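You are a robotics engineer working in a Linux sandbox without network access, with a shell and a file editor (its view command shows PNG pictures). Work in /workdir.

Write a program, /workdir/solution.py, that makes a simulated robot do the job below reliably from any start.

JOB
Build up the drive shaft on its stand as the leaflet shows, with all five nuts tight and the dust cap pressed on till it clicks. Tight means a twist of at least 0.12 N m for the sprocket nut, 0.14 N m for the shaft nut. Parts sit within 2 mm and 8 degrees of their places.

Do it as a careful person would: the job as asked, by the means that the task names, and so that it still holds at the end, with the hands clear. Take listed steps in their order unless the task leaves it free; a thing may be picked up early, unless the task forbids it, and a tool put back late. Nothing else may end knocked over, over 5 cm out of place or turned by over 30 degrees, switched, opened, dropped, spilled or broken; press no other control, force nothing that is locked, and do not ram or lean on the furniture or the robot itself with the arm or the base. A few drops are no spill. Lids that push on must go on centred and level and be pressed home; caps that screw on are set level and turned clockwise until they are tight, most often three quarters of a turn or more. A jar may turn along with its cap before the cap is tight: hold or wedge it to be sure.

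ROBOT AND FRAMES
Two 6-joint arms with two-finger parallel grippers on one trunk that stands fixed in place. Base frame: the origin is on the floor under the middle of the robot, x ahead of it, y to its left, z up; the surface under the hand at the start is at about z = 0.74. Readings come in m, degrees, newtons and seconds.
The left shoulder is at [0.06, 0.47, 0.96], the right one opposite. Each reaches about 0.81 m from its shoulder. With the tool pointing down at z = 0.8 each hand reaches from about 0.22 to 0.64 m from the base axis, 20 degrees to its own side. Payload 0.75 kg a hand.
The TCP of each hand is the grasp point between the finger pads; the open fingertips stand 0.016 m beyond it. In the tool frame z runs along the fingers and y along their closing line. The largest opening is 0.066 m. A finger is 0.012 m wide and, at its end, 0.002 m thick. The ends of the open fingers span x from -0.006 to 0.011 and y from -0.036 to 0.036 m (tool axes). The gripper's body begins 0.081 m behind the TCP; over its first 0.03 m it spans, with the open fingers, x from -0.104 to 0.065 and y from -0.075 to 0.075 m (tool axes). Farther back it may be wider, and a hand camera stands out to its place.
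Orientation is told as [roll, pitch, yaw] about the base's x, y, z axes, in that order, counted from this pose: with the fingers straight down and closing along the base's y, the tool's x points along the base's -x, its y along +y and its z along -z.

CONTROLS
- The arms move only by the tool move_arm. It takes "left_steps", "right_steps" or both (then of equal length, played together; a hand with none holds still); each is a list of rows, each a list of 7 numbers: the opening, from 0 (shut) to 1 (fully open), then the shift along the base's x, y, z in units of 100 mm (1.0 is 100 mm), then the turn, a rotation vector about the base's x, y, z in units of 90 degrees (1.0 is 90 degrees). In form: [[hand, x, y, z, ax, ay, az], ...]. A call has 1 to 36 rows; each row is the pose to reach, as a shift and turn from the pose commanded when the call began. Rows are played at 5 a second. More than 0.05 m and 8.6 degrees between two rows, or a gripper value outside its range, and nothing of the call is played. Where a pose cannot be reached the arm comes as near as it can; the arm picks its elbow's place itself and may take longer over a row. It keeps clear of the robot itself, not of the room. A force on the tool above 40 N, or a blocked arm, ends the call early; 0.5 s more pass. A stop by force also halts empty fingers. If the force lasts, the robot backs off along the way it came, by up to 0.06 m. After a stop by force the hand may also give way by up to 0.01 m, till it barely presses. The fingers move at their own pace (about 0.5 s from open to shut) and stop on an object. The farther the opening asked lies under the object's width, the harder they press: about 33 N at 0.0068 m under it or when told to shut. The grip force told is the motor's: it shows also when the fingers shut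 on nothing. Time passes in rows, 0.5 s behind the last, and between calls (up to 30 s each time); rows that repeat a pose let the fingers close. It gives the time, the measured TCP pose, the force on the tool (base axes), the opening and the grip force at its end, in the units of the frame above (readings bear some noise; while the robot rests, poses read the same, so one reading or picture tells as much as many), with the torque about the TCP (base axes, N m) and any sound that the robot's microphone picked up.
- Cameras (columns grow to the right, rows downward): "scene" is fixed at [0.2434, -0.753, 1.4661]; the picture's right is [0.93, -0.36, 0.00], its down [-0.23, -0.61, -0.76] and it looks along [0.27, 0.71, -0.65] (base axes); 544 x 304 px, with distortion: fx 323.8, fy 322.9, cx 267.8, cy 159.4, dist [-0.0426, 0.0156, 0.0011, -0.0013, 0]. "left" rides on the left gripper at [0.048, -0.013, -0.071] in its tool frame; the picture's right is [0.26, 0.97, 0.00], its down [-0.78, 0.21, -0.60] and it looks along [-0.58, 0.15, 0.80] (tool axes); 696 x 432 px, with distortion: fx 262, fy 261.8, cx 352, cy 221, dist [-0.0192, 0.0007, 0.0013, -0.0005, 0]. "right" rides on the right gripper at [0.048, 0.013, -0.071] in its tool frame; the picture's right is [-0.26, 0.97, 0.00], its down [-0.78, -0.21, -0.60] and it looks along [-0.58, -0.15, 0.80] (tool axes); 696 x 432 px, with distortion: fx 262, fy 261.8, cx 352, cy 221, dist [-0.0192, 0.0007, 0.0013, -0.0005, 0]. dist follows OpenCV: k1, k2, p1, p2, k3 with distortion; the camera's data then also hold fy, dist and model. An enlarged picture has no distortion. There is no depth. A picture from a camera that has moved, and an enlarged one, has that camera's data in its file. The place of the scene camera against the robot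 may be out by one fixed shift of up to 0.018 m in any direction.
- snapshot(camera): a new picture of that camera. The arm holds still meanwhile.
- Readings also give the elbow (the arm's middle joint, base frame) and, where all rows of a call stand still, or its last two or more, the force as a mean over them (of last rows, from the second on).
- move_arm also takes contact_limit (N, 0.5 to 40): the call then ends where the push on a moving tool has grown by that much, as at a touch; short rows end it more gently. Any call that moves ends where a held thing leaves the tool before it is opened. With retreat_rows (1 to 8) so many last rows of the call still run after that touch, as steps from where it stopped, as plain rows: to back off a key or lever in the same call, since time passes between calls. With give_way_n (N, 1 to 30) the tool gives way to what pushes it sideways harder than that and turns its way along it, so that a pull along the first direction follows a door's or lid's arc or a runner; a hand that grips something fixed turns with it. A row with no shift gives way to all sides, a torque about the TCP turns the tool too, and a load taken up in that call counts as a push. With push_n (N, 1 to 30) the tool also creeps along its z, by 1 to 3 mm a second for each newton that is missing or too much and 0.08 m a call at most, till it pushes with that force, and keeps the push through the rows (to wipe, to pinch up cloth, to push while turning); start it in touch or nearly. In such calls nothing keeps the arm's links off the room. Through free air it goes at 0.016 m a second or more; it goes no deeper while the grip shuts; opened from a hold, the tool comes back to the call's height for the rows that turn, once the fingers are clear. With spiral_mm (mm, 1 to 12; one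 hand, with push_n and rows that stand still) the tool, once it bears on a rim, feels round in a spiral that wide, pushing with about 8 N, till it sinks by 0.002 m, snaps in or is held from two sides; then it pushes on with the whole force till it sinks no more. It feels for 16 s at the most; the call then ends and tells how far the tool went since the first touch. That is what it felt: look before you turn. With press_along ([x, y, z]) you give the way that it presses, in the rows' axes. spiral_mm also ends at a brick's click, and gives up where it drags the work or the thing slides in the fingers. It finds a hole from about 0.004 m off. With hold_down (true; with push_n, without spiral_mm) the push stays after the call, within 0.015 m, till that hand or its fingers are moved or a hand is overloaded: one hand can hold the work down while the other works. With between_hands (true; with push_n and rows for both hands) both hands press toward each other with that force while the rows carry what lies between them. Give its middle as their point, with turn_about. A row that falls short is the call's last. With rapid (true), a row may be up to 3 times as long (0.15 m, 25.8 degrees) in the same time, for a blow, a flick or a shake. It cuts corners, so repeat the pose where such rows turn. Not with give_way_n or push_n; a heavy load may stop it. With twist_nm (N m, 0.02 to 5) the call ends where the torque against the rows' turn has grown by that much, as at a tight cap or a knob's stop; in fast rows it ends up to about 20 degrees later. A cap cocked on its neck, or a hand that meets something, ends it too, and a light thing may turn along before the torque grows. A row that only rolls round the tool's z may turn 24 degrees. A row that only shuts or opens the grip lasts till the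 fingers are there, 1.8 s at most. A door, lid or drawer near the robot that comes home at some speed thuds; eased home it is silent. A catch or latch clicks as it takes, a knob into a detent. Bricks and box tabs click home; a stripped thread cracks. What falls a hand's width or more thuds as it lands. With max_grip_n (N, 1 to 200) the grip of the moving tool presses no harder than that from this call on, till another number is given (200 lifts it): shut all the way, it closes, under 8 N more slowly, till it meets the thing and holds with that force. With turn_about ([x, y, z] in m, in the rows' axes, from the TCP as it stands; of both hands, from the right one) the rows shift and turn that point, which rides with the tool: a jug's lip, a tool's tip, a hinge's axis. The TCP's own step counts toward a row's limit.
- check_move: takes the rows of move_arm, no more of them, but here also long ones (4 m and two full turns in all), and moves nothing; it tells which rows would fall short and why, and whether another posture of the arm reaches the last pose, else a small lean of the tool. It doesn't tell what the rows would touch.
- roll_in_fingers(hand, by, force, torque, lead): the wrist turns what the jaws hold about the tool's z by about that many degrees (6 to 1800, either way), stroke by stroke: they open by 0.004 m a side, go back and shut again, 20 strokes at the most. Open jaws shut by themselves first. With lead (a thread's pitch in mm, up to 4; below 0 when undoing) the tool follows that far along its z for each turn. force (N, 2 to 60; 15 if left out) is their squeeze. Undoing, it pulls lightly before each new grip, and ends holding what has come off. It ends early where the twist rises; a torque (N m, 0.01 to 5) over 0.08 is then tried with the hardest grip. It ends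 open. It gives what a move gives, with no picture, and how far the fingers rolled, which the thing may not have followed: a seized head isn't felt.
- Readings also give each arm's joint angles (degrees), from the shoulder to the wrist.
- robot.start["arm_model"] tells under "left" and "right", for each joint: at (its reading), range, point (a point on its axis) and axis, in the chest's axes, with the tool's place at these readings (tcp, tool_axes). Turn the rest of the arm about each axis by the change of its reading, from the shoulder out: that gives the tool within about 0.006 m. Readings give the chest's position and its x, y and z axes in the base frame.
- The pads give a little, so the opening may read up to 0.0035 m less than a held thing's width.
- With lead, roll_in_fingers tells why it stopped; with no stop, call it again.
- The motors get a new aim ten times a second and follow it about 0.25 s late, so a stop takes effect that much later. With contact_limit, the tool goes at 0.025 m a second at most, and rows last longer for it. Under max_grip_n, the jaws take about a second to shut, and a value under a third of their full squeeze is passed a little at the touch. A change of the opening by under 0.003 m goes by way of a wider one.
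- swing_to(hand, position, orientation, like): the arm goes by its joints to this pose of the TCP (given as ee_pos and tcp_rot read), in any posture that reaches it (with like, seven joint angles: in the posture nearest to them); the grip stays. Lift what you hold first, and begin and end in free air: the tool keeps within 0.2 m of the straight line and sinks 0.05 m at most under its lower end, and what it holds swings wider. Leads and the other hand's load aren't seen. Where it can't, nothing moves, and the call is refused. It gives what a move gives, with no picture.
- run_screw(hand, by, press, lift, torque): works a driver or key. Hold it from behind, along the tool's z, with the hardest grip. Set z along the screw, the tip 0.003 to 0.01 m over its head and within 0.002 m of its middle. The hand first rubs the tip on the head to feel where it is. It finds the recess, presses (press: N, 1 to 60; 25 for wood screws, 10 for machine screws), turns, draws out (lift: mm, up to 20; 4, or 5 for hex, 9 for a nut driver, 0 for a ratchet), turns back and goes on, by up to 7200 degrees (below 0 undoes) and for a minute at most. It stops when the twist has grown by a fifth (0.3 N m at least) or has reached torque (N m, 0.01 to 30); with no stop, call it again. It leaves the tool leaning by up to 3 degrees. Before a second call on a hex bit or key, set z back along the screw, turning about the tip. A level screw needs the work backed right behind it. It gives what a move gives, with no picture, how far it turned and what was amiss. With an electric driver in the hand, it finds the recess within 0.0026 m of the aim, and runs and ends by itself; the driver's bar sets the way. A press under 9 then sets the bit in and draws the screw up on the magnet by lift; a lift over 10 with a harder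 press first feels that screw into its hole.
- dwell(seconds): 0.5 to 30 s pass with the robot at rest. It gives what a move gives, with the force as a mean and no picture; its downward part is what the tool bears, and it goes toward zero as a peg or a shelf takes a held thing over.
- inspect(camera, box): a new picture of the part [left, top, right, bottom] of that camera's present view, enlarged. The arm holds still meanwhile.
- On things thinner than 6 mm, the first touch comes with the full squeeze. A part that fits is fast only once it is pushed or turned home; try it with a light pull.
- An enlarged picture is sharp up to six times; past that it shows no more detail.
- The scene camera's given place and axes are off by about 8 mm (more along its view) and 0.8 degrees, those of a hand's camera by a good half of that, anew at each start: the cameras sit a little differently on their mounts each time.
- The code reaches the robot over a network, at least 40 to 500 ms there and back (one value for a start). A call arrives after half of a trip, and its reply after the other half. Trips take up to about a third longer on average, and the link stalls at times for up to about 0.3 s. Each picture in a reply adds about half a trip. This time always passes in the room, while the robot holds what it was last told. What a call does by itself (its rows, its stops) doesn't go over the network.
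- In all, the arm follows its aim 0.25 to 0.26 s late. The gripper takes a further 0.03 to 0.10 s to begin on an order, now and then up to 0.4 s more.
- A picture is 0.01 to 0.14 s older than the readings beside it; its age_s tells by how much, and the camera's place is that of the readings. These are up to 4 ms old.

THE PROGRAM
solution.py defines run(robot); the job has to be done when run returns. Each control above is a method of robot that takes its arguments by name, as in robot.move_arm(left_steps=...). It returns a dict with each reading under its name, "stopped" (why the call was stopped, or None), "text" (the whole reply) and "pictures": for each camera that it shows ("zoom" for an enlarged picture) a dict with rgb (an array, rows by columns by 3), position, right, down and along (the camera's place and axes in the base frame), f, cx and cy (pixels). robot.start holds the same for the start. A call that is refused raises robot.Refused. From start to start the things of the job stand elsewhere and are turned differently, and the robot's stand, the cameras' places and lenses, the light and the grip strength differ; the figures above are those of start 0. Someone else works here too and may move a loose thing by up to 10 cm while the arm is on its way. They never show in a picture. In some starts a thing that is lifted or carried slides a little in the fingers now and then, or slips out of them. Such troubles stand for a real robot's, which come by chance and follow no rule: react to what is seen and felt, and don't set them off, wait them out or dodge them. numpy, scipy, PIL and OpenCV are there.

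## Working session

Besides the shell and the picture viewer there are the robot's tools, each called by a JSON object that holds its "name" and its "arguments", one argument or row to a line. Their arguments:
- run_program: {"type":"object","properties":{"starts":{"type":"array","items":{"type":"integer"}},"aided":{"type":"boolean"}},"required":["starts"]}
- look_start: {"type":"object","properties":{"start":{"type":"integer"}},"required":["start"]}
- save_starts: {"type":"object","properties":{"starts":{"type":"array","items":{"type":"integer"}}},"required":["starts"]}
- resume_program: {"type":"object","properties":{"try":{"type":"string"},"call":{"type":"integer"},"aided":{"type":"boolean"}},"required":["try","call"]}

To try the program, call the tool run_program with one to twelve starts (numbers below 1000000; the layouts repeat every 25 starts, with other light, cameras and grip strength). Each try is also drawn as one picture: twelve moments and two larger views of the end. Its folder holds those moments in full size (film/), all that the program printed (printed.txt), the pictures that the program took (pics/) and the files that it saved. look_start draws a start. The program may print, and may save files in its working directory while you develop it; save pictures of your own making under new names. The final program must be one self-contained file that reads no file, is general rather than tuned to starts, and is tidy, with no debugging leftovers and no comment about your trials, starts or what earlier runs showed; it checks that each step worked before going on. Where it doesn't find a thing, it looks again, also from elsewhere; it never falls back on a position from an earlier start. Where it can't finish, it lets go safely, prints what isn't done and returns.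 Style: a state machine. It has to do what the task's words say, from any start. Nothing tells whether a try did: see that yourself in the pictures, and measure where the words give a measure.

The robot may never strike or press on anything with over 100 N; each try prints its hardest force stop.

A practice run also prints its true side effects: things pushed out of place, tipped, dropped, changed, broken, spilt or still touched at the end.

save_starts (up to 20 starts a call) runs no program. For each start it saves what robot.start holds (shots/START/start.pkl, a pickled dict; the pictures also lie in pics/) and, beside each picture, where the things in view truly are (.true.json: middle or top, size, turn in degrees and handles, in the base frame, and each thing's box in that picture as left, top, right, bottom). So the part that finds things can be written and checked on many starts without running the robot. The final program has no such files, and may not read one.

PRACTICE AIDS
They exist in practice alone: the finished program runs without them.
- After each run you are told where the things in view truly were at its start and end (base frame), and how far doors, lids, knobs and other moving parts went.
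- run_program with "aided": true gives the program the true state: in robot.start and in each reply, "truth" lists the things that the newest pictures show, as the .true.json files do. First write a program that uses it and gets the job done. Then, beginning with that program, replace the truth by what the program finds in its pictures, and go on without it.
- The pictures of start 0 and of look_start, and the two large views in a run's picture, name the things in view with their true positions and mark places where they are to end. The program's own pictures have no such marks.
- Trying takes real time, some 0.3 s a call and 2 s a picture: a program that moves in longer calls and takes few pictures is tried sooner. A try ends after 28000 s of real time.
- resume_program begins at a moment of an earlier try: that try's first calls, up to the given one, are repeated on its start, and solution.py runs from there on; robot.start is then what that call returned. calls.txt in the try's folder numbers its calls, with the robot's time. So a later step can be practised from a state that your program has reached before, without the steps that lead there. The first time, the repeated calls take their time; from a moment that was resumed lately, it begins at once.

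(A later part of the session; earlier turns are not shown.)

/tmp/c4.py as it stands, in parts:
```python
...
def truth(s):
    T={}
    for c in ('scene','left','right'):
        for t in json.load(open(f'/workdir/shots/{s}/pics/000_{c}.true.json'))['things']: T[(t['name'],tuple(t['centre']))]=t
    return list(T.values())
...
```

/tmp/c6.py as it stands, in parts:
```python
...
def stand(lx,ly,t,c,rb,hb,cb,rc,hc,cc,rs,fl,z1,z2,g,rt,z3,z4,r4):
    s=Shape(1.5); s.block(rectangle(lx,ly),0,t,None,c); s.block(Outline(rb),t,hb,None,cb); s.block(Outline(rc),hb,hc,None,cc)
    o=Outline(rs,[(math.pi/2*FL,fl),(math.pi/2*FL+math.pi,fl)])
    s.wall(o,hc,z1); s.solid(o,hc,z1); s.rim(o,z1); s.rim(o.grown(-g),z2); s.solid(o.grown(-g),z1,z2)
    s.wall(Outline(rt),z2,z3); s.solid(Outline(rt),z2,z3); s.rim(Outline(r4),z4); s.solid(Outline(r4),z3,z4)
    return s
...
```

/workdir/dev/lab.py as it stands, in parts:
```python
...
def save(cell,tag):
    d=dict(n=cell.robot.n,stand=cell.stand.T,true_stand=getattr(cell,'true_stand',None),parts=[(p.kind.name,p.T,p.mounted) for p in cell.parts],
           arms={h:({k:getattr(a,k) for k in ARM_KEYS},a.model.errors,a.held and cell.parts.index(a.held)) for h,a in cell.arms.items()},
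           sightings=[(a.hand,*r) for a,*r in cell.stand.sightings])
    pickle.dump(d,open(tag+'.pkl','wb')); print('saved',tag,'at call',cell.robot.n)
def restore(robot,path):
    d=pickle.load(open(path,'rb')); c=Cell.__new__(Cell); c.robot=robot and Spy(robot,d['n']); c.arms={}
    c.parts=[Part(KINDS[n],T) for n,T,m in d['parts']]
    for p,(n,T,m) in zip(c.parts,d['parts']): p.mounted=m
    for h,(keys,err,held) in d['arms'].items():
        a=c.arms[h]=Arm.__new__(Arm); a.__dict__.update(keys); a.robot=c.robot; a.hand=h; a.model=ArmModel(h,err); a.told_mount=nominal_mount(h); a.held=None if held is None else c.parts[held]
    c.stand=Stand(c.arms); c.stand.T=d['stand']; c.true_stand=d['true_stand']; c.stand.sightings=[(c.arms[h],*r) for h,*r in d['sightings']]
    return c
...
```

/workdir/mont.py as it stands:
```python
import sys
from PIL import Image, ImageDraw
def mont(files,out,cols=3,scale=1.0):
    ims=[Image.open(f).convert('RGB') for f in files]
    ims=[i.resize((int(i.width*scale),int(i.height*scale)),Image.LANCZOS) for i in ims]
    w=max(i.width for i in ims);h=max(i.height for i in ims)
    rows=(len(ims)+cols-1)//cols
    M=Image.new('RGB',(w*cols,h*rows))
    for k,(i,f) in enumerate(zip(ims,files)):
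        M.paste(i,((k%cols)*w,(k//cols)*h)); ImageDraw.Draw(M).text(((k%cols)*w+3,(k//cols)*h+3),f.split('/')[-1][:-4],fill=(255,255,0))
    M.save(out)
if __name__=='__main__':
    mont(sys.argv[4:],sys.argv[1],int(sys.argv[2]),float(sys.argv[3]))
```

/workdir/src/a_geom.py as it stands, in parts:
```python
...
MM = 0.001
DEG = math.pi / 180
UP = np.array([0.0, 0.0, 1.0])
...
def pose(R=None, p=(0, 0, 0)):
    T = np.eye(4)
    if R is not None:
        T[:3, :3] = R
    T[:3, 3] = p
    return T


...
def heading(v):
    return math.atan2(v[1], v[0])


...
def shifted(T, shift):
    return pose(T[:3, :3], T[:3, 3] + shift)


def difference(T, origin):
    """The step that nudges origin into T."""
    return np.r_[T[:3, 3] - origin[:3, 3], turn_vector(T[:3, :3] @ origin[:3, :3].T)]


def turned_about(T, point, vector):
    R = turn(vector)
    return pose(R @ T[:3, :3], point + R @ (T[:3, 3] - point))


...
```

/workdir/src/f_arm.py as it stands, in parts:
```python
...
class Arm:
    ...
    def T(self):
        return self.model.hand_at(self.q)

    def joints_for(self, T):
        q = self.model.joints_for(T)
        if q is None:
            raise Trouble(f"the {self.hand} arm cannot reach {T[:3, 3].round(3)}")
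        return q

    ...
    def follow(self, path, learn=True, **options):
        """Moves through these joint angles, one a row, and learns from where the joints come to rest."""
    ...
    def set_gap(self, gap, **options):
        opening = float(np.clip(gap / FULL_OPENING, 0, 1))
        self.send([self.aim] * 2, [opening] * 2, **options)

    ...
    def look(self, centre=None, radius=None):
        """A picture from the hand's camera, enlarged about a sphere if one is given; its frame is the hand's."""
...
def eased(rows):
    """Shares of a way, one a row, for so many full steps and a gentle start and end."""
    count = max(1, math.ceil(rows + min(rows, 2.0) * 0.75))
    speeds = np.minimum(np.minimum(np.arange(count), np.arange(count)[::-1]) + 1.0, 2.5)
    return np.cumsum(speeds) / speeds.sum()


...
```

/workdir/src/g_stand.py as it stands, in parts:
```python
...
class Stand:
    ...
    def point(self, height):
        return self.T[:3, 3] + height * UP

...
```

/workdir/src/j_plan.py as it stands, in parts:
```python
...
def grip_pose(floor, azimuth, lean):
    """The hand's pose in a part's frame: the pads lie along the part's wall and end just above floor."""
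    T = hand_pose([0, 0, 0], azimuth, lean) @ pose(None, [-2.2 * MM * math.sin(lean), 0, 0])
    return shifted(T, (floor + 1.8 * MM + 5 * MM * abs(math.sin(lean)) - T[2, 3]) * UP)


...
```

```bash
cd /workdir && cat src/j_plan.py src/k_hands.py; for f in lab truthparts m7 x7 x8 x9 tools t9; do echo "#### $f"; cat dev/$f.py; done; cat dev/mk.sh
```

```text
# ----------------------------------------------------------------------------
# Choosing how to take a part and how to put it in its place
# ----------------------------------------------------------------------------

SHAFT_TIP = 176.2 * MM
APPROACH = 35 * MM
SPARE = 5.5 * MM
OVER = pose(turn([math.pi, 0, 0]))


def grip_pose(floor, azimuth, lean):
    """The hand's pose in a part's frame: the pads lie along the part's wall and end just above floor."""
    T = hand_pose([0, 0, 0], azimuth, lean) @ pose(None, [-2.2 * MM * math.sin(lean), 0, 0])
    return shifted(T, (floor + 1.8 * MM + 5 * MM * abs(math.sin(lean)) - T[2, 3]) * UP)


def drawn_back(T, by=APPROACH):
    """The hand raised within the plane between its fingers."""
    return shifted(T, by * unit(UP - T[:3, 1] * T[2, 1]))


def withdrawn(T, by=APPROACH):
    return shifted(T, by * unit(UP - 2 * T[:3, 2]))


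def turned_over(kind, T):
    return T @ shifted(OVER, kind.height * UP)


def strain(q):
    """How awkward a posture is: a stretched elbow, a straight wrist or joints near their stops."""
    return (max(0, 58 * DEG - q[2]) / (20 * DEG)) ** 2 + (max(0, 35 * DEG - q[4]) / (15 * DEG)) ** 2 \
        + (q[3] / (135 * DEG)) ** 4 + (q[5] / (155 * DEG)) ** 4


def strain_along(arm, poses):
    """The worst strain over poses that the arm passes in one go; None if it cannot."""
    joints = []
    for T in poses:
        joints.append(arm.model.easy_joints(T))
        if joints[-1] is None or np.abs(joints[-1] - joints[max(len(joints) - 2, 0)]).max() > 50 * DEG:
            return None
    return max(strain(q) for q in joints)


def crowding(space, arm, T, gaps):
    """A cost for how near the hand at T comes to things; None if it comes too near."""
    tips = space.clearance(carry(T, np.vstack([fingers_skin(gap) for gap in gaps])), 4 * MM)
    if tips < 1.2 * MM:
        return None
    rest = space.room(arm, arm.joints_for(T), gaps[0], enough=20 * MM)[1]
    return None if rest < 8 * MM else 0.6 * (1 - rest / (20 * MM)) + 0.3 * max(0, 1 - tips / (1.7 * MM))


class Take:
    """One way to take a part, which is thought to stand at T."""

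    def __init__(self, arm, kind, T, azimuth, lean, lift, width, cost):
        self.arm, self.T, self.azimuth, self.lean, self.width, self.cost = arm, T, azimuth, lean, width, cost
        self.grip = grip_pose(kind.floor + lift, azimuth, lean)
        self.firm = width == kind.width
        self.gaps = (width + 2 * SPARE, width + 6 * MM)


def takes(cell, part, arms=None):
    """The ways to take a part that the arms can reach, the easiest first."""
    kind, found = part.kind, []
    lying = abs(part.T[2, 2]) < 0.4
    ends = [part.T, turned_over(kind, part.T)]
    ends = [T for T in ends[:1 + kind.reversible] if T[2, 2] > -0.4] or ends[:1]
    turns = [(a, kind.width) for a in range(30, 390, 60 if kind.faces else 10)]
    if kind.faces and lying:
        turns += [(a, kind.width / math.cos(30 * DEG)) for a in range(0, 360, 60)]
    leans = range(-90, 91, 5) if lying else range(-50, 51, 5)
    for T, (azimuth, width), lean in itertools.product(ends, turns, leans):
        grip = T @ grip_pose(kind.floor, azimuth * DEG, lean * DEG)
        if grip[2, 2] > -0.6 or abs(grip[2, 1]) > 0.6:
            continue
        for arm in arms or cell.arms.values():
            cost = strain_along(arm, [grip, drawn_back(grip)])
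            if cost is not None:
                cost += 2 * grip[2, 1] ** 2 + (lean / 55) ** 4 + 1.5 * (lean < 0)
                found += [Take(arm, kind, T, azimuth * DEG, lean * DEG, lift * MM, width, cost + 0.5 * lift)
                          for lift in ((0, 2) if kind.height > 11 * MM else (0,))]
    return sorted(found, key=lambda take: take.cost)


def take_cost(space, take):
    T = take.T @ take.grip
    costs = []
    for hand in (T, drawn_back(T, 8 * MM), drawn_back(T, 20 * MM), drawn_back(T)):
        costs.append(crowding(space, take.arm, hand, take.gaps))
        if costs[-1] is None:
            return None
    return take.cost + max(costs)


class Seat:
    """Where a part belongs: its pose there, and the turn after which it fits again (None: any turn)."""

    def __init__(self, T, period, entry):
        self.T, self.period, self.entry = T, period and period * DEG, entry

    def options(self, azimuth):
        """The part's possible poses on the seat, for a hand that holds it at this azimuth."""
        if self.period:
            return [self.T @ pose(turn_z(spin)) for spin in np.arange(0, 2 * math.pi - 0.01, self.period)]
        return [pose(turn_z(facing * DEG - azimuth), self.T[:3, 3]) for facing in range(-100, 101, 10)]


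class Fitting:
    """Finds the best way onto a seat for a grip, and remembers what it has tried."""

    def __init__(self, cell, part, seat):
        self.seat, self.known = seat, {}
        self.space = cell.space(without=part)

    def best(self, arm, grip, width):
        """The cost, the part's pose on the seat and how far above the seat it has to be let go."""
        found = []
        for T in self.seat.options(heading(grip[:, 1]) - math.pi / 2):
            hand = T @ grip
            key = (arm.hand, *np.round(hand[:3, :3] * 60).ravel(), round(hand[2, 3] / MM))
                self.known[key] = self.judge(arm, hand, width)
            if self.known[key]:
                found.append((self.known[key][0], T, self.known[key][1]))
        return min(found, key=lambda option: option[0], default=None)

    def judge(self, arm, hand, width):
        rise = self.seat.entry - self.seat.T[2, 3] + 15 * MM
        cost = strain_along(arm, [shifted(hand, share * rise * UP) for share in (1, 0.67, 0.33, 0)] + [withdrawn(hand)])
        if cost is None:
            return None
        for short in np.array([0, 1.5, 3, 4.5, 8, 13, 20, 28]) * MM:
            near = crowding(self.space, arm, shifted(hand, short * UP), (width + 7 * MM, width))
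            if near is not None and short < 0.4 * rise:
                return cost + near + short / (10 * MM), short
        return None


def direct_plan(cell, part, fitting):
    """The best way to take a part from where it is straight to its seat: cost and take, or None."""
    space, options = cell.space(), []
    for take in takes(cell, part):
        onto = take.firm and abs(take.lean) < 52 * DEG and fitting.best(take.arm, take.grip, take.width)
        if onto:
            options.append((take.cost + onto[0], take))
    best = None
    for bound, take in sorted(options, key=lambda option: option[0])[:150]:
        if best and bound >= best[0]:
            break
        cost = take_cost(space, take)
        if cost is not None and (best is None or bound - take.cost + cost < best[0]):
            best = (bound - take.cost + cost, take)
    return best


def free_spots(cell, part):
    """Places on the mat with room for the part and the fingers, the handiest first."""
    things = [each for each in cell.parts if each is not part and not each.mounted]
    spots, radius = [], part.kind.radius
    for x, y in itertools.product(np.arange(-0.18, 0.06, 0.02), np.arange(-0.32, 0.33, 0.02)):
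        spot = carry(cell.stand.T, [x, y, 0])
        room = min([max(abs(x) - 0.06, abs(y) - 0.075)]
                   + [norm((each.centre - spot)[:2]) - each.kind.radius for each in things]) - radius
        if room > 0.02 and x - radius > BOARD[0, 0] + 0.005 and abs(y) + radius < BOARD[1, 1] - 0.005:
            reach = min(norm((spot - shoulder(hand))[:2]) for hand in SIDES)
            spots.append((abs(reach - 0.54) / 0.05 + max(0, 0.06 - room) / 0.02 + max(0, -0.13 - x) / 0.05, spot))
    chosen = []
    for _, spot in sorted(spots, key=lambda each: each[0]):
        if all(norm(spot - other) > 0.07 for other in chosen):
            chosen.append(spot)
    return chosen[:8]


def staging_poses(cell, part, take, upright):
    """Poses on the mat in which this take can leave the part: cost and pose, the easiest first."""
    space, found = cell.space(without=part), []
    R = np.eye(3) if upright else swing(take.T[:3, 2], unit(take.T[:3, 2] * [1, 1, 0])) @ take.T[:3, :3]
    rest = pose(R, -R @ (part.kind.height / 2 * UP) * [1, 1, 0] - (part.kind.skin @ R[2]).min() * UP)
    for rank, spot in enumerate(free_spots(cell, part)):
        for spin in range(0, 360, 15):
            T = pose(turn_z(spin * DEG), spot) @ rest
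            hand = T @ take.grip
            cost = strain_along(take.arm, [hand, drawn_back(hand)]) if hand[2, 2] < -0.6 else None
            near = cost is not None and crowding(space, take.arm, hand, take.gaps)
            if near is not None and near is not False:
                found.append((cost + near + 0.15 * rank, T))
    return sorted(found, key=lambda option: option[0])


def staged_plan(cell, part, fitting, depth=1):
    """A way to set the part down on the mat so that it can go on from there: cost, take and pose, or None."""
    space, was, usable = cell.space(), part.T, []
    for take in takes(cell, part):
        cost = take_cost(space, take) if len(usable) < 40 else None
        if cost is not None:
            usable.append((cost, take))
    usable.sort(key=lambda option: option[0])
    try:
        for upright in (True, False)[:1 + (depth > 0 and abs(was[2, 2]) < 0.4)]:
            tried, best = 0, None
            for cost, take in [option for option in usable if not upright or abs(option[1].lean) < 52 * DEG][:8]:
                part.T = was
                for more, T in staging_poses(cell, part, take, upright)[:12:3]:
                    part.T, tried = T, tried + 1
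                    onward = direct_plan(cell, part, fitting) if upright else staged_plan(cell, part, fitting, 0)
                    if onward and (best is None or cost + more + onward[0] < best[0]):
                        best = (cost + more + onward[0], take, T)
                    if best and (tried >= 4 or not upright):
                        return best
            if best:
                return best
    finally:
        part.T = was
    return None


# ----------------------------------------------------------------------------
# Taking, holding and letting go
# ----------------------------------------------------------------------------

def fit_part(cell, part, views, shift, tilt, spin=None):
    """Fits a part at rest to these views; returns its pose and how well the pictures bear it out."""
    kind = part.kind
    middle = pose(None, kind.height / 2 * UP)
    frame = Frame(part.T @ middle, shift, tilt, spin)
    body = Body(kind.shape, frame, inv(middle))
    bodies = [body, *cell.scenery(without=part), *(finger for view in views[-1:] for finger in view.fingers)]
    fit(views, bodies, np.geomspace(max(2 * shift, 1.5 * MM), 0.6 * MM, 6))
    return unspun(kind, body.T, part.T), agreement(views, body, bodies)[0]


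def unspun(kind, T, like):
    """A round part's pose with as little turn about its own axis as can be, against like."""
    return T if kind.period else pose(swing(like[:3, 2], T[:3, 2]) @ like[:3, :3], T[:3, 3])


def measure_hold(cell, arm, shift=1.5 * MM, tilt=4 * DEG):
    """Looks how the held part sits in the fingers; returns how well the picture bears it out."""
    kind = arm.held.kind
    middle = pose(None, kind.height / 2 * UP)
    view = arm.look(carry(arm.T @ arm.hold, middle[:3, 3]), kind.radius + 8 * MM)
    frame = Frame(arm.T @ arm.hold @ middle, shift, tilt)
    body = Body(kind.shape, frame, inv(middle))
    bodies = [body, *view.fingers]
    fit([view], bodies, np.geomspace(2 * shift, 0.5 * MM, 6))
    arm.hold = unspun(kind, inv(arm.T) @ body.T, arm.hold)
    if 'draw' in globals(): draw('hold%d' % arm.robot.n, view, bodies)
    return agreement([view], body, bodies)[0]


def pick(cell, part, take):
    arm, kind = take.arm, part.kind
    part.T = take.T
    cell.travel(arm, drawn_back(part.T @ take.grip), take.gaps[0])
    view = arm.look(part.centre, kind.radius + 12 * MM)
    T, score = fit_part(cell, part, [view], 2.5 * MM, 5 * DEG)
    print(' seen', difference(T, part.T) * U, round(score, 2))
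    part.T = T
    draw('pre%d' % arm.robot.n, view, [Body(kind.shape, Frame(T)), *view.fingers])
    goal = part.T @ take.grip
    arm.move(drawn_back(goal, 1 * MM), 0.012); e = difference(goal, arm.T) * U
    n = arm.robot.n
    arm.settle(goal, (1.2, 2.5, 1.2)); print('  ', e[:3], (difference(goal, arm.T) * U)[:3], arm.robot.n - n)
    arm.set_gap(take.width - 12 * MM)
    print(' gap', arm.gap, arm.squeeze, difference(goal, arm.T) * U)
    arm.held, arm.hold = part, inv(take.grip)
    arm.move(drawn_back(goal), 0.012)
    score = measure_hold(cell, arm)
    print(' hold', difference(inv(arm.hold), take.grip) * U, round(score, 2), arm.gap)
#### lab


import pickle, time, os
np.set_printoptions(precision=2,suppress=True,linewidth=170)
U=np.array([1e3,1e3,1e3,57.3,57.3,57.3])
class Spy:
    def __init__(s,robot,n=0): s.r=robot; s.n=n; s.start=robot.start; s.Refused=robot.Refused; s.truth=robot.start.get('truth'); s.last=robot.start; s.sounds=[]
    def __getattr__(s,name):
        def call(**k):
            r=getattr(s.r,name)(**k); s.n+=1; s.last=r; s.truth=r.get('truth',s.truth)
            for key in r:
                if 'sound' in key and r[key]: print('   [%d] %s: %s'%(s.n,key,r[key]))
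            if r.get('stopped'): print('   [%d] stopped: %s'%(s.n,r['stopped']))
            return r
        return call
ARM_KEYS='mount first_picture aim lead way opening q gap squeeze force torque hold'.split()
def save(cell,tag):
    d=dict(n=cell.robot.n,stand=cell.stand.T,true_stand=getattr(cell,'true_stand',None),parts=[(p.kind.name,p.T,p.mounted) for p in cell.parts],
           arms={h:({k:getattr(a,k) for k in ARM_KEYS},a.model.errors,a.held and cell.parts.index(a.held)) for h,a in cell.arms.items()},
           sightings=[(a.hand,*r) for a,*r in cell.stand.sightings])
    pickle.dump(d,open(tag+'.pkl','wb')); print('saved',tag,'at call',cell.robot.n)
def restore(robot,path):
    d=pickle.load(open(path,'rb')); c=Cell.__new__(Cell); c.robot=robot and Spy(robot,d['n']); c.arms={}
    c.parts=[Part(KINDS[n],T) for n,T,m in d['parts']]
    for p,(n,T,m) in zip(c.parts,d['parts']): p.mounted=m
    for h,(keys,err,held) in d['arms'].items():
        a=c.arms[h]=Arm.__new__(Arm); a.__dict__.update(keys); a.robot=c.robot; a.hand=h; a.model=ArmModel(h,err); a.told_mount=nominal_mount(h); a.held=None if held is None else c.parts[held]
    c.stand=Stand(c.arms); c.stand.T=d['stand']; c.true_stand=d['true_stand']; c.stand.sightings=[(c.arms[h],*r) for h,*r in d['sightings']]
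    return c
def draw(name,view,bodies):
    im=view.rgb.copy(); cols=[(255,0,255),(0,255,255),(255,255,0),(0,255,0)]
    for k,b in enumerate([b for b in bodies if b.matched]):
        for p in visible_edges(view,b,bodies)[1]: cv2.circle(im,tuple(int(round(x*16)) for x in p),14,cols[k%4],-1,cv2.LINE_AA,4)
    cv2.imwrite('o_%s.png'%name,im[...,::-1])
def true_of(cell,name):
    return [(((np.array(t['centre'])-cell.true_stand)*1e3).round().astype(int).tolist(),t['yaw'],t['tilt']) for t in (cell.robot.truth['things'] if isinstance(cell.robot.truth,dict) else cell.robot.truth) if t['name']==name]
#### truthparts
KINDS={k.name:k for k in (BEARING,SHORT_SPACER,LONG_SPACER,DISC_HUB,DISC,CLAMP,SPROCKET_HUB,SPROCKET,SPROCKET_NUT,WASHER,SHAFT_NUT,CAP)}
def part_from_truth(t,true_stand,ST):
    k=KINDS[t['name']]; c=np.array(t['centre'])-true_stand; y=(t['yaw']+(90 if 'hub' in t['name'] or 'nut' in t['name'] else 0))*DEG; R=turn_z(y)
    if t['tilt']>3:
        out=np.array([-1.,0,0]) if c[0]<-.205 else np.array([1.,0,0]) if c[0]>.125 and abs(c[1])<.355 else np.array([0,np.sign(c[1]),0])
        R=turn(np.cross(UP,out)*t['tilt']*DEG)@R if t['tilt']<80 else turn(np.cross(UP,out)*math.pi/2)
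    T=pose(R,c-R@(k.height/2*UP))
    if t['tilt']<=3: T[2,3]=.008 if k is WASHER else 0 if t['foot_top_z'][0]>.745 else -.011
    return Part(k,ST@T)
def parts_from_truth(things,ST):
    w=[t for t in things if 'washer' in t['name']][0]['centre']; s=np.array([w[0]+.16,w[1]+.17,.751])
    return [part_from_truth(t,s,ST) for t in things],s
STACK=[(BEARING,28,None),(SHORT_SPACER,40,None),(DISC_HUB,52,180),(DISC,59,90),(CLAMP,74,None),(LONG_SPACER,86,None),(BEARING,108,None),(SHORT_SPACER,120,None),(SPROCKET_HUB,132,180),(SPROCKET,139,90),(WASHER,155.1,None),(SHAFT_NUT,158.1,None),(CAP,157,None)]
#### m7
def mount(cell,arm,part,F,width):
    grip=inv(arm.hold); cost,T,short=F.best(arm,grip,width); goal=T@grip; rise=F.seat.entry-T[2,3]
    print(' mount',round(cost,2),short,(arm.joints_for(goal)/DEG).round())
    cell.travel(arm,shifted(goal,(rise+.03)*UP)); top=shifted(goal,(rise+.004)*UP); arm.move(top,.012,within=(1.2,1.2,2.5)); print('  top',difference(top,arm.T)*U,arm.force)
    goal=T@inv(arm.hold)
    for h in (rise-.014,rise-.032,short):
        if h<short: continue
        g=shifted(goal,h*UP); arm.move(g,.006,learn=False); print('  down',round(h*1e3),(difference(g,arm.T)*U)[:3],arm.force)
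    arm.set_gap(width+.007); arm.held=None; part.T=T; part.mounted=True; print('  open',difference(g,arm.T)*U)
    arm.move(withdrawn(g),.012); v=arm.look(part.centre,part.kind.radius+.015); T2,sc=fit_part(cell,part,[v],.001,2*DEG); print(' rests',difference(T2,T)*U,round(sc,2),true_of(cell,part.kind.name))
    draw('rest%d'%arm.robot.n,v,[Body(part.kind.shape,Frame(T2))]+v.fingers+cell.scenery(part))
def set_down(cell,arm,part,T,width):
    goal=T@inv(arm.hold); cell.travel(arm,drawn_back(goal)); arm.move(shifted(goal,.002*UP),.012); arm.move(goal,learn=False); print('  set',(difference(goal,arm.T)*U)[:3])
    arm.set_gap(width+2*SPARE); part.T=arm.T@arm.hold; arm.held=None; arm.move(drawn_back(goal),.012)
    part.T=T; v=arm.look(part.centre,part.kind.radius+.012); part.T,sc=fit_part(cell,part,[v],.002,2*DEG); print(' rests',difference(part.T,T)*U,round(sc,2))
def do(cell,p,seat,mounter=mount):
    for n in range(3):
        F=Fitting(cell,p,seat); d=direct_plan(cell,p,F)
        if d is None and not all(cell.parked(a) for a in cell.arms.values()):
            for a in cell.arms.values(): cell.park(a)
            F=Fitting(cell,p,seat); d=direct_plan(cell,p,F)
        if d: break
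        c,take,T=staged_plan(cell,p,F); print('stage',p.kind.name,round(c,2),take.arm.hand,round(take.lean/DEG),T[:3,3]); pick(cell,p,take); set_down(cell,take.arm,p,T,take.width)
    c,take=d; print(p.kind.name,round(c,2),take.arm.hand,round(take.lean/DEG))
    if not cell.parked(cell.other(take.arm)): cell.park(cell.other(take.arm)); F=Fitting(cell,p,seat)
    pick(cell,p,take); mounter(cell,take.arm,p,F,take.width)
#### x7
def mount(cell,arm,part,F,width):
    grip=inv(arm.hold); cost,T,short=F.best(arm,grip,width); goal=T@grip; rise=F.seat.entry-T[2,3]
    print(' mount',round(cost,2),short,(arm.joints_for(goal)/DEG).round())
    cell.travel(arm,shifted(goal,(rise+.03)*UP)); top=shifted(goal,(rise+.004)*UP); arm.move(top,.012,within=(1.2,1.2,2.5)); print('  top',difference(top,arm.T)*U,arm.force)
    old=arm.hold; sc=measure_hold(cell,arm); print(' hold',difference(inv(arm.hold),inv(old))*U,round(sc,2))
    v=arm.look(cell.stand.point(.15),.06); draw('top%d'%arm.robot.n,v,cell.stand.bodies()+[Body(part.kind.shape,v.frame,arm.hold)]+v.fingers)
    goal=T@inv(arm.hold)
    for h in (rise-.014,rise-.032,rise-.06,(rise-.06+short)/2,short):
        if h<short: continue
        g=shifted(goal,h*UP); arm.move(g,.006); print('  down',round(h*1e3),(difference(g,arm.T)*U)[:3],arm.force)
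    old=arm.hold; sc=measure_hold(cell,arm); print(' hold',difference(inv(arm.hold),inv(old))*U,round(sc,2),true_of(cell,part.kind.name))
    arm.set_gap(width+.007); arm.held=None; part.T=T; part.mounted=True; print('  open',difference(g,arm.T)*U)
    arm.move(withdrawn(g),.012); v=arm.look(part.centre,part.kind.radius+.015); T2,sc=fit_part(cell,part,[v],.001,2*DEG); print(' rests',difference(T2,T)*U,round(sc,2),true_of(cell,part.kind.name))
    draw('rest%d'%arm.robot.n,v,[Body(part.kind.shape,Frame(T2))]+v.fingers+cell.scenery(part))
def run(robot):
    t0=time.time(); robot=Spy(robot); cell=Cell(robot); things=robot.truth
    calibrate(cell); cell.parts,cell.true_stand=parts_from_truth(things,cell.stand.T); save(cell,'cal')
    for k,z,per in STACK[:10]:
        seat=Seat(cell.stand.T@pose(None,[0,0,z*MM]),per,MAT_TOP+SHAFT_TIP); P=[p for p in cell.parts if p.kind is k and not p.mounted]; p=max(P,key=lambda p:p.T[2,2])
        F=Fitting(cell,p,seat); c,take=direct_plan(cell,p,F); print(k.name,round(c,2),take.arm.hand,round(take.lean/DEG),round(time.time()-t0))
        pick(cell,p,take); mount(cell,take.arm,p,F,take.width); save(cell,'s%d'%z)
        if z==74: break
#### x8
def run(robot):
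    cell=restore(robot,'/workdir/runs/019_start1/s120.pkl')
    cell.parts.append(Part(CAP,cell.stand.T@pose(None,[-.03,-.199,0])))
    for k,z,per in STACK[8:10]:
        seat=Seat(cell.stand.T@pose(None,[0,0,z*MM]),per,MAT_TOP+SHAFT_TIP); P=[p for p in cell.parts if p.kind is k and not p.mounted]; p=max(P,key=lambda p:p.T[2,2])
        do(cell,p,seat); save(cell,'s%d'%z)
#### x9
def nut_on(cell,arm,part,F,width):
    grip=inv(arm.hold); cost,T,short=F.best(arm,grip,width); T=turned_about(T,T[:3,3],[0,0,30*DEG]); goal=T@grip; rise=F.seat.entry-T[2,3]
    print(' mount',round(cost,2),short,(arm.joints_for(goal)/DEG).round())
    cell.travel(arm,shifted(goal,(rise+.03)*UP)); top=shifted(goal,(rise+.004)*UP); arm.move(top,.012,within=(.7,.7,2)); print('  top',difference(top,arm.T)*U,arm.force)
    v=arm.look(T[:3,3]+.015*UP,.03); draw('top%d'%arm.robot.n,v,[Body(SPROCKET_HUB.shape,Frame(cell.hub.T)),Body(part.kind.shape,v.frame,arm.hold)]+v.fingers)
    for h in (rise-.002,rise-.006,rise-.010,rise-.014):
        g=shifted(goal,h*UP); arm.move(g,.003,learn=False); print('  down',round(h*1e3),(difference(g,arm.T)*U)[:3],arm.force)
    v=arm.look(T[:3,3]+.015*UP,.03); draw('low%d'%arm.robot.n,v,[Body(SPROCKET_HUB.shape,Frame(cell.hub.T)),Body(part.kind.shape,v.frame,arm.hold)]+v.fingers)
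    print(true_of(cell,'sprocket nut')); print(arm.reply['text']); cell.T=T
def run(robot):
    cell=restore(robot,'/workdir/runs/020_start1/s139.pkl')
    cell.hub=[p for p in cell.parts if p.kind is SPROCKET_HUB][0]
    cell.park(cell.arms['right'])
    seat=Seat(cell.stand.T@pose(None,[0,.038,.142]),None,MAT_TOP+.153)
    p=min([p for p in cell.parts if p.kind is SPROCKET_NUT],key=lambda p:norm(p.centre-[.38,.11,.76]))
    do(cell,p,seat,nut_on); p.T=cell.T; save(cell,'n1')
#### tools
import json,glob,os,pickle,sys
from PIL import Image
def load_src(ns,pat='/workdir/src/[a-y]_*.py'):
    for f in sorted(glob.glob(pat)):
        exec(compile(open(f).read(),f,'exec'),ns)
load_src(globals())
np.set_printoptions(precision=3,suppress=True,linewidth=170)
def pic(path):
    if not path.endswith('.png'): path=glob.glob(path+'*.png')[0]
    d=json.load(open(path[:-4]+'.json')); d['rgb']=np.array(Image.open(path).convert('RGB')); return d
def camT(d):
    R=np.array([d['right'],d['down'],d['along']],float).T
    u,_,v=np.linalg.svd(R); return pose(u@v,d['position'])
def overlay(view,bodies,sc=2,crop=None,pad=25):
    im=cv2.resize(view.rgb,None,fx=sc,fy=sc,interpolation=cv2.INTER_CUBIC); allp=[]
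    cols=[(255,0,255),(0,255,255),(255,255,0),(0,255,0),(255,128,0)]
    for k,b in enumerate([b for b in bodies if b.matched]):
        P,px,n,_=visible_edges(view,b,bodies); allp.append(px)
        for p in px: cv2.circle(im,tuple(int(round(x)) for x in ((p+0.5)*sc-0.5)*16),12,cols[k%5],-1,cv2.LINE_AA,4)
    if crop:
        A=np.vstack(allp)
        if len(A):
            lo=np.maximum(A.min(0)-pad,0)*sc; hi=(A.max(0)+pad)*sc
            im=im[int(lo[1]):int(hi[1]),int(lo[0]):int(hi[0])]
    return im
def sheet(ims,out='/tmp/m.png',W=1800,labels=None):
    x=y=rh=0;pos=[];w=0
    for i in ims:
        if x+i.shape[1]>W and x>0: x=0;y+=rh;rh=0
        pos.append((x,y)); x+=i.shape[1]; rh=max(rh,i.shape[0]); w=max(w,x)
    M=np.zeros((y+rh,w,3),np.uint8)
    for k,(i,(x,y)) in enumerate(zip(ims,pos)):
        M[y:y+i.shape[0],x:x+i.shape[1]]=i
        if labels: cv2.putText(M,str(labels[k]),(x+3,y+14),0,0.45,(255,255,0),1,cv2.LINE_AA)
    Image.fromarray(M).save(out)
class FakeArm(Arm):
    def __init__(s,h,errors=None): s.hand=h; s.model=ArmModel(h) if errors is None else ArmModel(h,errors); s.gap=.066; s.mount=s.told_mount=nominal_mount(h); s.q=np.array([0,0,1.4,0,1.5,0])
def mkview(a,q,mount,gap,p):
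    a.q=q; a.gap=gap; a.mount=mount; v=View(p,Frame(a.T),mount); v.arm,v.q,v.fingers,v.picture=a,q,a.fingers(v.frame),p; return v
#### t9
exec(open('/workdir/dev/tools.py').read()); exec(open('/workdir/dev/truthparts.py').read())
import time
def shot_truth(s):
    T={}
    for c in ('scene','left','right'):
        for t in json.load(open(f'/workdir/shots/{s}/pics/000_{c}.true.json'))['things']: T[(t['name'],tuple(t['centre']))]=t
    return list(T.values())
def fake_cell(s):
    c=Cell.__new__(Cell); c.arms={h:FakeArm(h) for h in SIDES}; c.stand=Stand(c.arms)
    _,st=parts_from_truth(shot_truth(s),np.eye(4)); c.stand.T=pose(None,st); c.parts,_=parts_from_truth(shot_truth(s),c.stand.T)
    for a in c.arms.values(): a.held=None; a.q=a.joints_for(own_side(a,*PARKING))
    return c
if __name__=='__main__':
 for s in map(int,sys.argv[1:]):
  c=fake_cell(s); print('start',s,c.stand.T[:3,3])
  steps=[(k,c.stand.T@pose(None,[0,0,z*MM]),per,SHAFT_TIP) for k,z,per in STACK]
  steps[10:10]=[(SPROCKET_NUT,c.stand.T@pose(None,np.r_[at,142]*MM),None,.154) for at in around(38,4)]
  for k,T,per,entry in steps:
    P=[p for p in c.parts if p.kind is k and not p.mounted]
    if not P: continue
    p=P[0]; t=time.time(); seat=Seat(T,per,MAT_TOP+entry); F=Fitting(c,p,seat); d=direct_plan(c,p,F); msg=''
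    for n in range(2):
      if d is None or d[0]>4:
        st=staged_plan(c,p,F)
        if st is None: msg+=' NO STAGING'; break
        if d and d[0]<st[0]+1: break
        msg+=f' staged({st[0]:.1f},{st[1].arm.hand},lean {st[1].lean/DEG:.0f},{st[2][:3,3].round(2)},up {st[2][2,2]:.0f}; direct {d and round(d[0],1)})'; p.T=st[2]; d=direct_plan(c,p,F)
    if d:
        tk=d[1]; o=F.best(tk.arm,tk.grip,tk.width); H=o[1]@tk.grip; p.T=o[1]
        msg+=f' cost {d[0]:.1f} {tk.arm.hand} lean {tk.lean/DEG:.0f} facing {(heading(H[:,1])-math.pi/2)/DEG:.0f} short {o[2]*1e3:.0f} q {(tk.arm.joints_for(H)/DEG).round()[2:]}'
    else: p.T=T; msg+=' FAIL'
    p.mounted=True; print(f'  {k.name[:14]:14s}{time.time()-t:4.1f}s'+msg)
#!/bin/sh
# dev/mk.sh [extra files]: concatenate production modules and extras into solution.py
cd /workdir; if [ $# -gt 0 ]; then cat src/[a-y]_*.py "$@" > solution.py; else cat src/[a-z]_*.py > solution.py; fi; python3 -m py_compile solution.py
```

```bash
cd /workdir && tail -40 runs/021_start1/printed.txt && tail -5 runs/021_start1/calls.txt && ls runs/021_start1 runs/021_start1/pics | head -40
```

```text
sprocket nut 0.32 left 30
 seen [-0.11  0.27  1.02  1.1  -1.41  6.38] 0.32
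   [-1.13 -2.25  0.71] [ 0.18  0.89 -0.45] 1
 gap 0.0187 23.1 [ 0.23  1.87 -0.56  0.02  0.06  0.05]
 hold [-2.11 -1.29  0.91  1.87 -0.43 -4.73] 0.41 0.0187
 mount 0.0 0.0 [-44.  24.  88.  28.  45. -43.]
  top [-0.11 -0.11  1.48 -0.08  0.28 -0.25] [ 2.9 -2.5  0.7]
  down 9 [-0.23 -0.65  1.07] [-0.7  0.7  2.5]
  down 5 [-1.07 -0.16 -2.97] [-0.3  0.8  8. ]
  down 1 [-2.5  -0.31 -6.4 ] [-0.5  0.6 10.1]
  down -3 [-4.3  -0.92 -9.44] [-1.6  2.5 10.4]
[([141, -51, 1], 99.0, 0), ([2, 39, 161], -139.0, 2), ([-53, -240, 12], -73.0, 0), ([-111, -99, 12], 102.0, 0)]
time_s: 503.1
left_ee_pos: [0.4988, 0.1455, 0.9322]
left_tcp_rot: [6.6, -32.6, -18.7]
left_ft_force: [-1.6, 2.5, 10.4]
left_wrist_torque: [-0.33, -0.02, -0.11]
left_finger_gap: 0.0187
left_grasp_force: 23.3
left_joint angles: [43.4, 23.8, 0.0, 87.9, -28.0, 44.2, 42.7]
left_elbow: [0.1865, 0.3507, 1.2101]
right_ee_pos: [0.2636, -0.5667, 1.0775]
right_tcp_rot: [-4.4, 0.2, -17.1]
right_ft_force: [0.6, -0.6, 0.5]
right_wrist_torque: [-0.04, 0.01, 0.01]
right_finger_gap: 0.0531
right_grasp_force: 0.2
right_joint angles: [-21.5, -25.4, 0.0, 111.6, -4.4, 93.7, -4.8]
right_elbow: [-0.011, -0.4419, 1.2599]
left joints allow a turn about the tool's z of: [210.0, -130.0]
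chest position: [-0.0001, -0.0001, 0.9601]
chest axes: [[1.0, 0.0, 0.0002], [0.0, 1.0, 0.0], [-0.0002, 0.0, 1.0]]
saved n1 at call 260
256 498.3 s move_arm
257 499.6 s move_arm
258 501.1 s move_arm
259 503.1 s move_arm
260 503.3 s inspect
runs/021_start1:
calls.txt
film
film.png
n1.pkl
o_hold250.png
o_low260.png
o_pre245.png
o_top255.png
pics
printed.txt
solution.py

runs/021_start1/pics:
284_zoom.json
284_zoom.png
287_zoom.json
287_zoom.png
292_zoom.json
292_zoom.png
298_zoom.json
298_zoom.png
303_zoom.json
303_zoom.png
```

```bash
cd /workdir && cat > dev/x10.py <<'EOF'
def nut_truth(cell,name='sprocket nut'):
    th=cell.robot.truth['things'] if isinstance(cell.robot.truth,dict) else cell.robot.truth
    return [(((np.array(t['centre'])-cell.true_stand)*1e3).round(1).tolist(),t['yaw'],t['tilt']) for t in th if (name in t['name'] or 'sprocket hub' in t['name']) and t['centre'][2]>.85]
def arc(arm,c,H,a0,a1,z0,z1,step=7.5):
    return [arm.joints_for(shifted(turned_about(H,c,[0,0,(a0+s*(a1-a0))*DEG]),(z0+s*(z1-z0))*MM*UP)) for s in eased(abs(a1-a0)/step)]
def run(robot):
    cell=restore(robot,'/workdir/runs/021_start1/n1.pkl'); arm=cell.arms['left']
    c=cell.stand.point(.1485)+[.0015,.038,0]
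    az=heading(arm.T[:,1])-math.pi/2; print('az',az/DEG, robot.start.keys())
    H=pose(None,c)@grip_pose(.011,az,30*DEG); print(difference(H,arm.T)*U)
    def show(tag,a,z,look=False):
        if look: arm.look(c+.01*UP,.03)
        g=shifted(turned_about(H,c,[0,0,a*DEG]),z*MM*UP); print(tag,(difference(g,arm.T)*U),'F',arm.force,'M',arm.torque,arm.gap,nut_truth(cell))
    arm.follow([arm.joints_for(shifted(H,-.002*UP))],learn=False); show('relax',0,0)
    arm.follow(arc(arm,c,H,0,-60,-2,-2),learn=False); show('turn',-60,0); show('turn',-60,0,True)
    arm.set_gap(.029); show('open',-60,0,True)
    arm.follow(arc(arm,c,H,-60,-30,0,0)); arm.set_gap(0); show('shut',-30,0)
    arm.follow(arc(arm,c,H,-30,-60,0,-1),learn=False); show('turn',-60,0,True)
    z=0
    for k in range(10):
        arm.set_gap(.029); arm.follow(arc(arm,c,H,-60,0,z,z)); show('back',0,z); arm.set_gap(0)
        z-=.2
        arm.follow(arc(arm,c,H,0,-60,z,z-.5),learn=False); show('turn%d'%k,-60,z,True)
    save(cell,'n2')
EOF
dev/mk.sh dev/truthparts.py dev/lab.py dev/m7.py dev/x10.py
```

```text
(no output)
```

{"name": "resume_program", "arguments": {
  "try": "021_start1",
  "call": 260,
  "aided": true
}}

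```text
start 1: the program ran to its end; ended at 600 s after 59 calls; force stops 0; side effects: shaft nut1 is still touched; picture: runs/022_start1/film.png
truly, at the start (base frame, m): ball bearing middle [0.644, 0.163, 0.752], turned 20.0 degrees; short spacer middle [0.638, 0.247, 0.752], turned -53.0 degrees; red disc hub middle [0.545, 0.261, 0.762], turned -66.0 degrees; brake disc middle [0.584, 0.44, 0.758], turned 42.0 degrees; clamp plate middle [0.282, 0.149, 0.754], turned -166.0 degrees; long spacer middle [0.319, 0.237, 0.762], turned 161.0 degrees; ball bearing middle [0.338, 0.345, 0.757], turned -149.0 degrees; short spacer middle [0.446, 0.25, 0.757], turned 123.0 degrees; blue sprocket hub middle [0.607, -0.052, 0.762], turned 102.0 degrees; chain sprocket middle [0.591, -0.239, 0.758], turned 54.0 degrees; shaft washer middle [0.34, -0.059, 0.76], turned -99.0 degrees; sprocket nut middle [0.641, 0.06, 0.752], turned 99.0 degrees; sprocket nut middle [0.379, 0.11, 0.763], turned -96.0 degrees; sprocket nut middle [0.447, -0.129, 0.763], turned -73.0 degrees; sprocket nut middle [0.389, 0.012, 0.763], turned 102.0 degrees; shaft nut middle [0.283, -0.149, 0.751], turned 35.0 degrees
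truly, at the end (base frame, m): red disc hub middle [0.5, 0.111, 0.814], turned -90.0 degrees; brake disc middle [0.501, 0.111, 0.817], turned -90.0 degrees; clamp plate middle [0.5, 0.111, 0.831], turned -92.0 degrees; blue sprocket hub middle [0.5, 0.111, 0.894], turned 91.0 degrees; chain sprocket middle [0.5, 0.111, 0.898], turned 1.0 degrees; shaft washer middle [0.34, -0.059, 0.76], turned -99.0 degrees; sprocket nut middle [0.641, 0.06, 0.752], turned 99.0 degrees; sprocket nut middle [0.5, 0.149, 0.91], turned -102.0 degrees; sprocket nut middle [0.447, -0.129, 0.763], turned -73.0 degrees; sprocket nut middle [0.389, 0.012, 0.763], turned 102.0 degrees; shaft nut middle [0.282, -0.149, 0.751], turned 34.0 degrees; dust cap middle [0.47, -0.088, 0.762], turned 76.0 degrees; shaft stand middle [0.5, 0.111, 0.839], turned -90.0 degrees; drive shaft job board middle [0.46, 0.111, 0.749], turned -90.0 degrees; drive shaft leaflet middle [0.81, 0.032, 0.873], turned -92.0 degrees; burnt brushplate middle [0.5, -0.71, 0.747], turned -78.0 degrees
83 -0.27 -0.88  0.13  0.19 -0.13] F [-4.8  5.9  0. ] M [-0.13 -0.08 -0.1 ] 0.0293 [([0.0, -0.0, 143.0], 90.0, 0), ([0.0, 38.0, 161.0], 19.0, 0)]
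turn2 [ 0.8   1.51 -0.72  0.3  -0.82  0.28] F [-3.1  2.  -0.1] M [-0.01 -0.26  0.07] 0.0163 [([0.0, -0.0, 143.0], 91.0, 1), ([0.0, 38.0, 161.0], -41.0, 1)]
back [ 0.48  0.34  0.97 -0.05  0.23 -0.14] F [-4.4  4.5  0.1] M [-0.16 -0.06 -0.02] 0.0291 [([0.0, -0.0, 143.0], 91.0, 0), ([0.0, 38.0, 161.0], -41.0, 0)]
turn3 [ 1.69  0.5   1.01  0.43 -1.2   0.86] F [-4.7  2.2 -0.1] M [ 0.05 -0.3   0.08] 0.0162 [([0.0, -0.0, 143.0], 91.0, 1), ([0.0, 38.0, 161.0], -102.0, 1)]
back [ 0.07  0.01 -0.9   0.03 -0.17  0.29] F [-4.3  5.4 -0.3] M [-0.11 -0.05 -0.03] 0.0291 [([0.0, -0.0, 143.0], 91.0, 0), ([-1.0, 38.0, 161.0], -102.0, 0)]
turn4 [ 0.46  1.49 -0.57  0.46 -1.32  0.45] F [-5.   2.   0.7] M [-0.05 -0.24  0.07] 0.0165 [([0.0, -0.0, 143.0], 90.0, 2), ([1.0, 38.0, 160.0], -162.0, 2)]
back [ 0.4  -0.29  0.23  0.09  0.09 -0.14] F [-4.8  5.2 -0.5] M [-0.18 -0.04 -0.09] 0.0295 [([0.0, -0.0, 143.0], 90.0, 0), ([0.0, 38.0, 161.0], -162.0, 0)]
turn5 [ 0.46  0.93  0.11  0.13 -1.17  0.53] F [-5.4  3.1 -0.3] M [ 0.   -0.24  0.06] 0.0163 [([0.0, -0.0, 143.0], 90.0, 1), ([1.0, 38.0, 160.0], 138.0, 1)]
back [-0.29 -0.61  0.36 -0.25 -0.21  0.04] F [-4.7  4.4 -0.4] M [-0.15 -0.06 -0.05] 0.0296 [([0.0, -0.0, 143.0], 90.0, 0), ([0.0, 38.0, 160.0], 138.0, 0)]
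turn6 [ 0.8   1.12  0.59  0.38 -1.22  0.48] F [-5.3  1.6  0.1] M [-0.03 -0.27  0.04] 0.0162 [([0.0, -0.0, 143.0], 91.0, 2), ([0.0, 38.0, 160.0], 78.0, 2)]
back [ 0.11  0.17 -0.03  0.01  0.1  -0.28] F [-5.1  4.5  0.1] M [-0.16 -0.03 -0.04] 0.0292 [([0.0, -0.0, 143.0], 91.0, 0), ([-1.0, 38.0, 160.0], 78.0, 0)]
turn7 [ 0.67  1.19  0.15  0.42 -0.93  0.89] F [-4.7  1.4  0.3] M [ 0.04 -0.16  0.03] 0.0162 [([0.0, -0.0, 143.0], 90.0, 1), ([0.0, 38.0, 160.0], 17.0, 1)]
back [ 0.19  1.03 -0.68  0.1   0.1   0.06] F [-3.7  4.9  0.2] M [-0.19 -0.05 -0.03] 0.029 [([0.0, -0.0, 143.0], 90.0, 0), ([0.0, 38.0, 160.0], 17.0, 0)]
turn8 [ 1.08  1.32 -0.22  0.57 -0.99  0.72] F [-4.8  1.7  0.7] M [ 0.   -0.29  0.09] 0.016 [([0.0, -0.0, 143.0], 90.0, 1), ([0.0, 38.0, 159.0], -42.0, 1)]
back [ 0.21 -0.66  0.37 -0.02 -0.04  0.51] F [-4.2  5.2 -0.4] M [-0.16 -0.04 -0.04] 0.0293 [([0.0, -0.0, 143.0], 90.0, 0), ([0.0, 38.0, 160.0], -42.0, 0)]
turn9 [ 1.31  1.52  0.29  0.14 -1.15  0.51] F [-5.5  2.7 -0.6] M [-0.03 -0.28  0.06] 0.0162 [([0.0, -0.0, 143.0], 91.0, 1), ([0.0, 38.0, 159.0], -102.0, 1)]
saved n2 at call 319
```

```bash
cd /workdir; head -14 runs/022_start1/printed.txt; ls runs/022_start1/pics; python3 mont.py /tmp/m.png 4 0.6 $(ls runs/022_start1/pics/*.png | sed -n '1p;3p;5p;7p;9p;11p;12p;13p')
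```

```text
az -9.959453061032672 dict_keys(['stopped', 'text', 'time_s', 'left_ee_pos', 'left_tcp_rot', 'left_ft_force', 'left_wrist_torque', 'left_finger_gap', 'left_grasp_force', 'left_joint angles', 'left_elbow', 'right_ee_pos', 'right_tcp_rot', 'right_ft_force', 'right_wrist_torque', 'right_finger_gap', 'right_grasp_force', 'right_joint angles', 'right_elbow', 'chest position', 'chest axes', '2.77 times; it has an f, cx and cy of its own', 'truth', 'pictures', 'arm_model'])
[ 0.14 -1.47 -0.76 -0.56  2.55  0.02]
relax [-0.44 -0.83 -1.01  0.14  0.21  0.17] F [-7.5  5.9  4.8] M [-0.14 -0.13 -0.05] 0.0182 [([0.0, -0.0, 143.0], 86.0, 1), ([3.0, 38.0, 161.0], -141.0, 1)]
turn [-0.9  -1.05 -0.87  0.61 -0.87  0.48] F [-5.4  2.9  2.8] M [-0.07 -0.23  0.06] 0.0183 [([0.0, -0.0, 143.0], 86.0, 1), ([3.0, 38.0, 161.0], 158.0, 1)]
turn [-1.05 -1.11 -0.7   0.53 -0.94  0.4 ] F [-5.4  2.9  2.8] M [-0.07 -0.23  0.06] 0.0183 [([0.0, -0.0, 143.0], 86.0, 1), ([3.0, 38.0, 161.0], 158.0, 1)]
open [-0.53 -0.54  2.05  0.45 -1.17  0.65] F [-3.57  2.49  1.02] M [ 0.05 -0.01 -0.01] 0.0293 [([0.0, -0.0, 143.0], 86.0, 0), ([3.0, 38.0, 162.0], 158.0, 0)]
shut [-0.39 -1.01 -0.69  0.37 -0.49  0.73] F [ 5.86 -3.45 -0.27] M [-0.01 -0.21 -0.01] 0.0164 [([0.0, -0.0, 143.0], 87.0, 1), ([2.0, 38.0, 162.0], 167.0, 1)]
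turn [-0.66 -1.45 -0.15 -0.01 -0.4  -0.73] F [-5.2  2.2  3.2] M [-0.08 -0.25  0.08] 0.0164 [([0.0, -0.0, 143.0], 87.0, 1), ([2.0, 38.0, 161.0], 139.0, 1)]
back [ 0.37  0.28  2.02 -0.28  0.69 -0.17] F [-4.4  5.1  0.1] M [-0.11 -0.07 -0.04] 0.0291 [([0.0, -0.0, 143.0], 87.0, 0), ([2.0, 38.0, 162.0], 139.0, 0)]
turn0 [ 0.32 -1.34  2.16 -0.11 -1.18  0.47] F [-5.9  2.9 -0.7] M [ 0.04 -0.22  0.08] 0.016 [([0.0, -0.0, 143.0], 89.0, 1), ([2.0, 38.0, 161.0], 79.0, 1)]
back [-0.25 -0.73 -0.09  0.05 -0.09  0.08] F [-4.8  4.8  0.4] M [-0.16 -0.04 -0.05] 0.0292 [([0.0, -0.0, 143.0], 89.0, 0), ([1.0, 38.0, 161.0], 79.0, 0)]
turn1 [ 0.62  0.71 -0.78  0.15 -0.87  0.01] F [-5.5  1.6  1.1] M [-0.06 -0.27  0.05] 0.0162 [([0.0, -0.0, 143.0], 90.0, 1), ([1.0, 38.0, 161.0], 19.0, 1)]
back [-0.83 -0.27 -0.88  0.13  0.19 -0.13] F [-4.8  5.9  0. ] M [-0.13 -0.08 -0.1 ] 0.0293 [([0.0, -0.0, 143.0], 90.0, 0), ([0.0, 38.0, 161.0], 19.0, 0)]
turn2 [ 0.8   1.51 -0.72  0.3  -0.82  0.28] F [-3.1  2.  -0.1] M [-0.01 -0.26  0.07] 0.0163 [([0.0, -0.0, 143.0], 91.0, 1), ([0.0, 38.0, 161.0], -41.0, 1)]
305_zoom.json
305_zoom.png
308_zoom.json
308_zoom.png
310_zoom.json
310_zoom.png
314_zoom.json
314_zoom.png
320_zoom.json
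320_zoom.png
325_zoom.json
325_zoom.png
330_zoom.json
330_zoom.png
336_zoom.json
336_zoom.png
341_zoom.json
341_zoom.png
346_zoom.json
346_zoom.png
351_zoom.json
351_zoom.png
357_zoom.json
357_zoom.png
362_zoom.json
362_zoom.png
367_zoom.json
367_zoom.png
```

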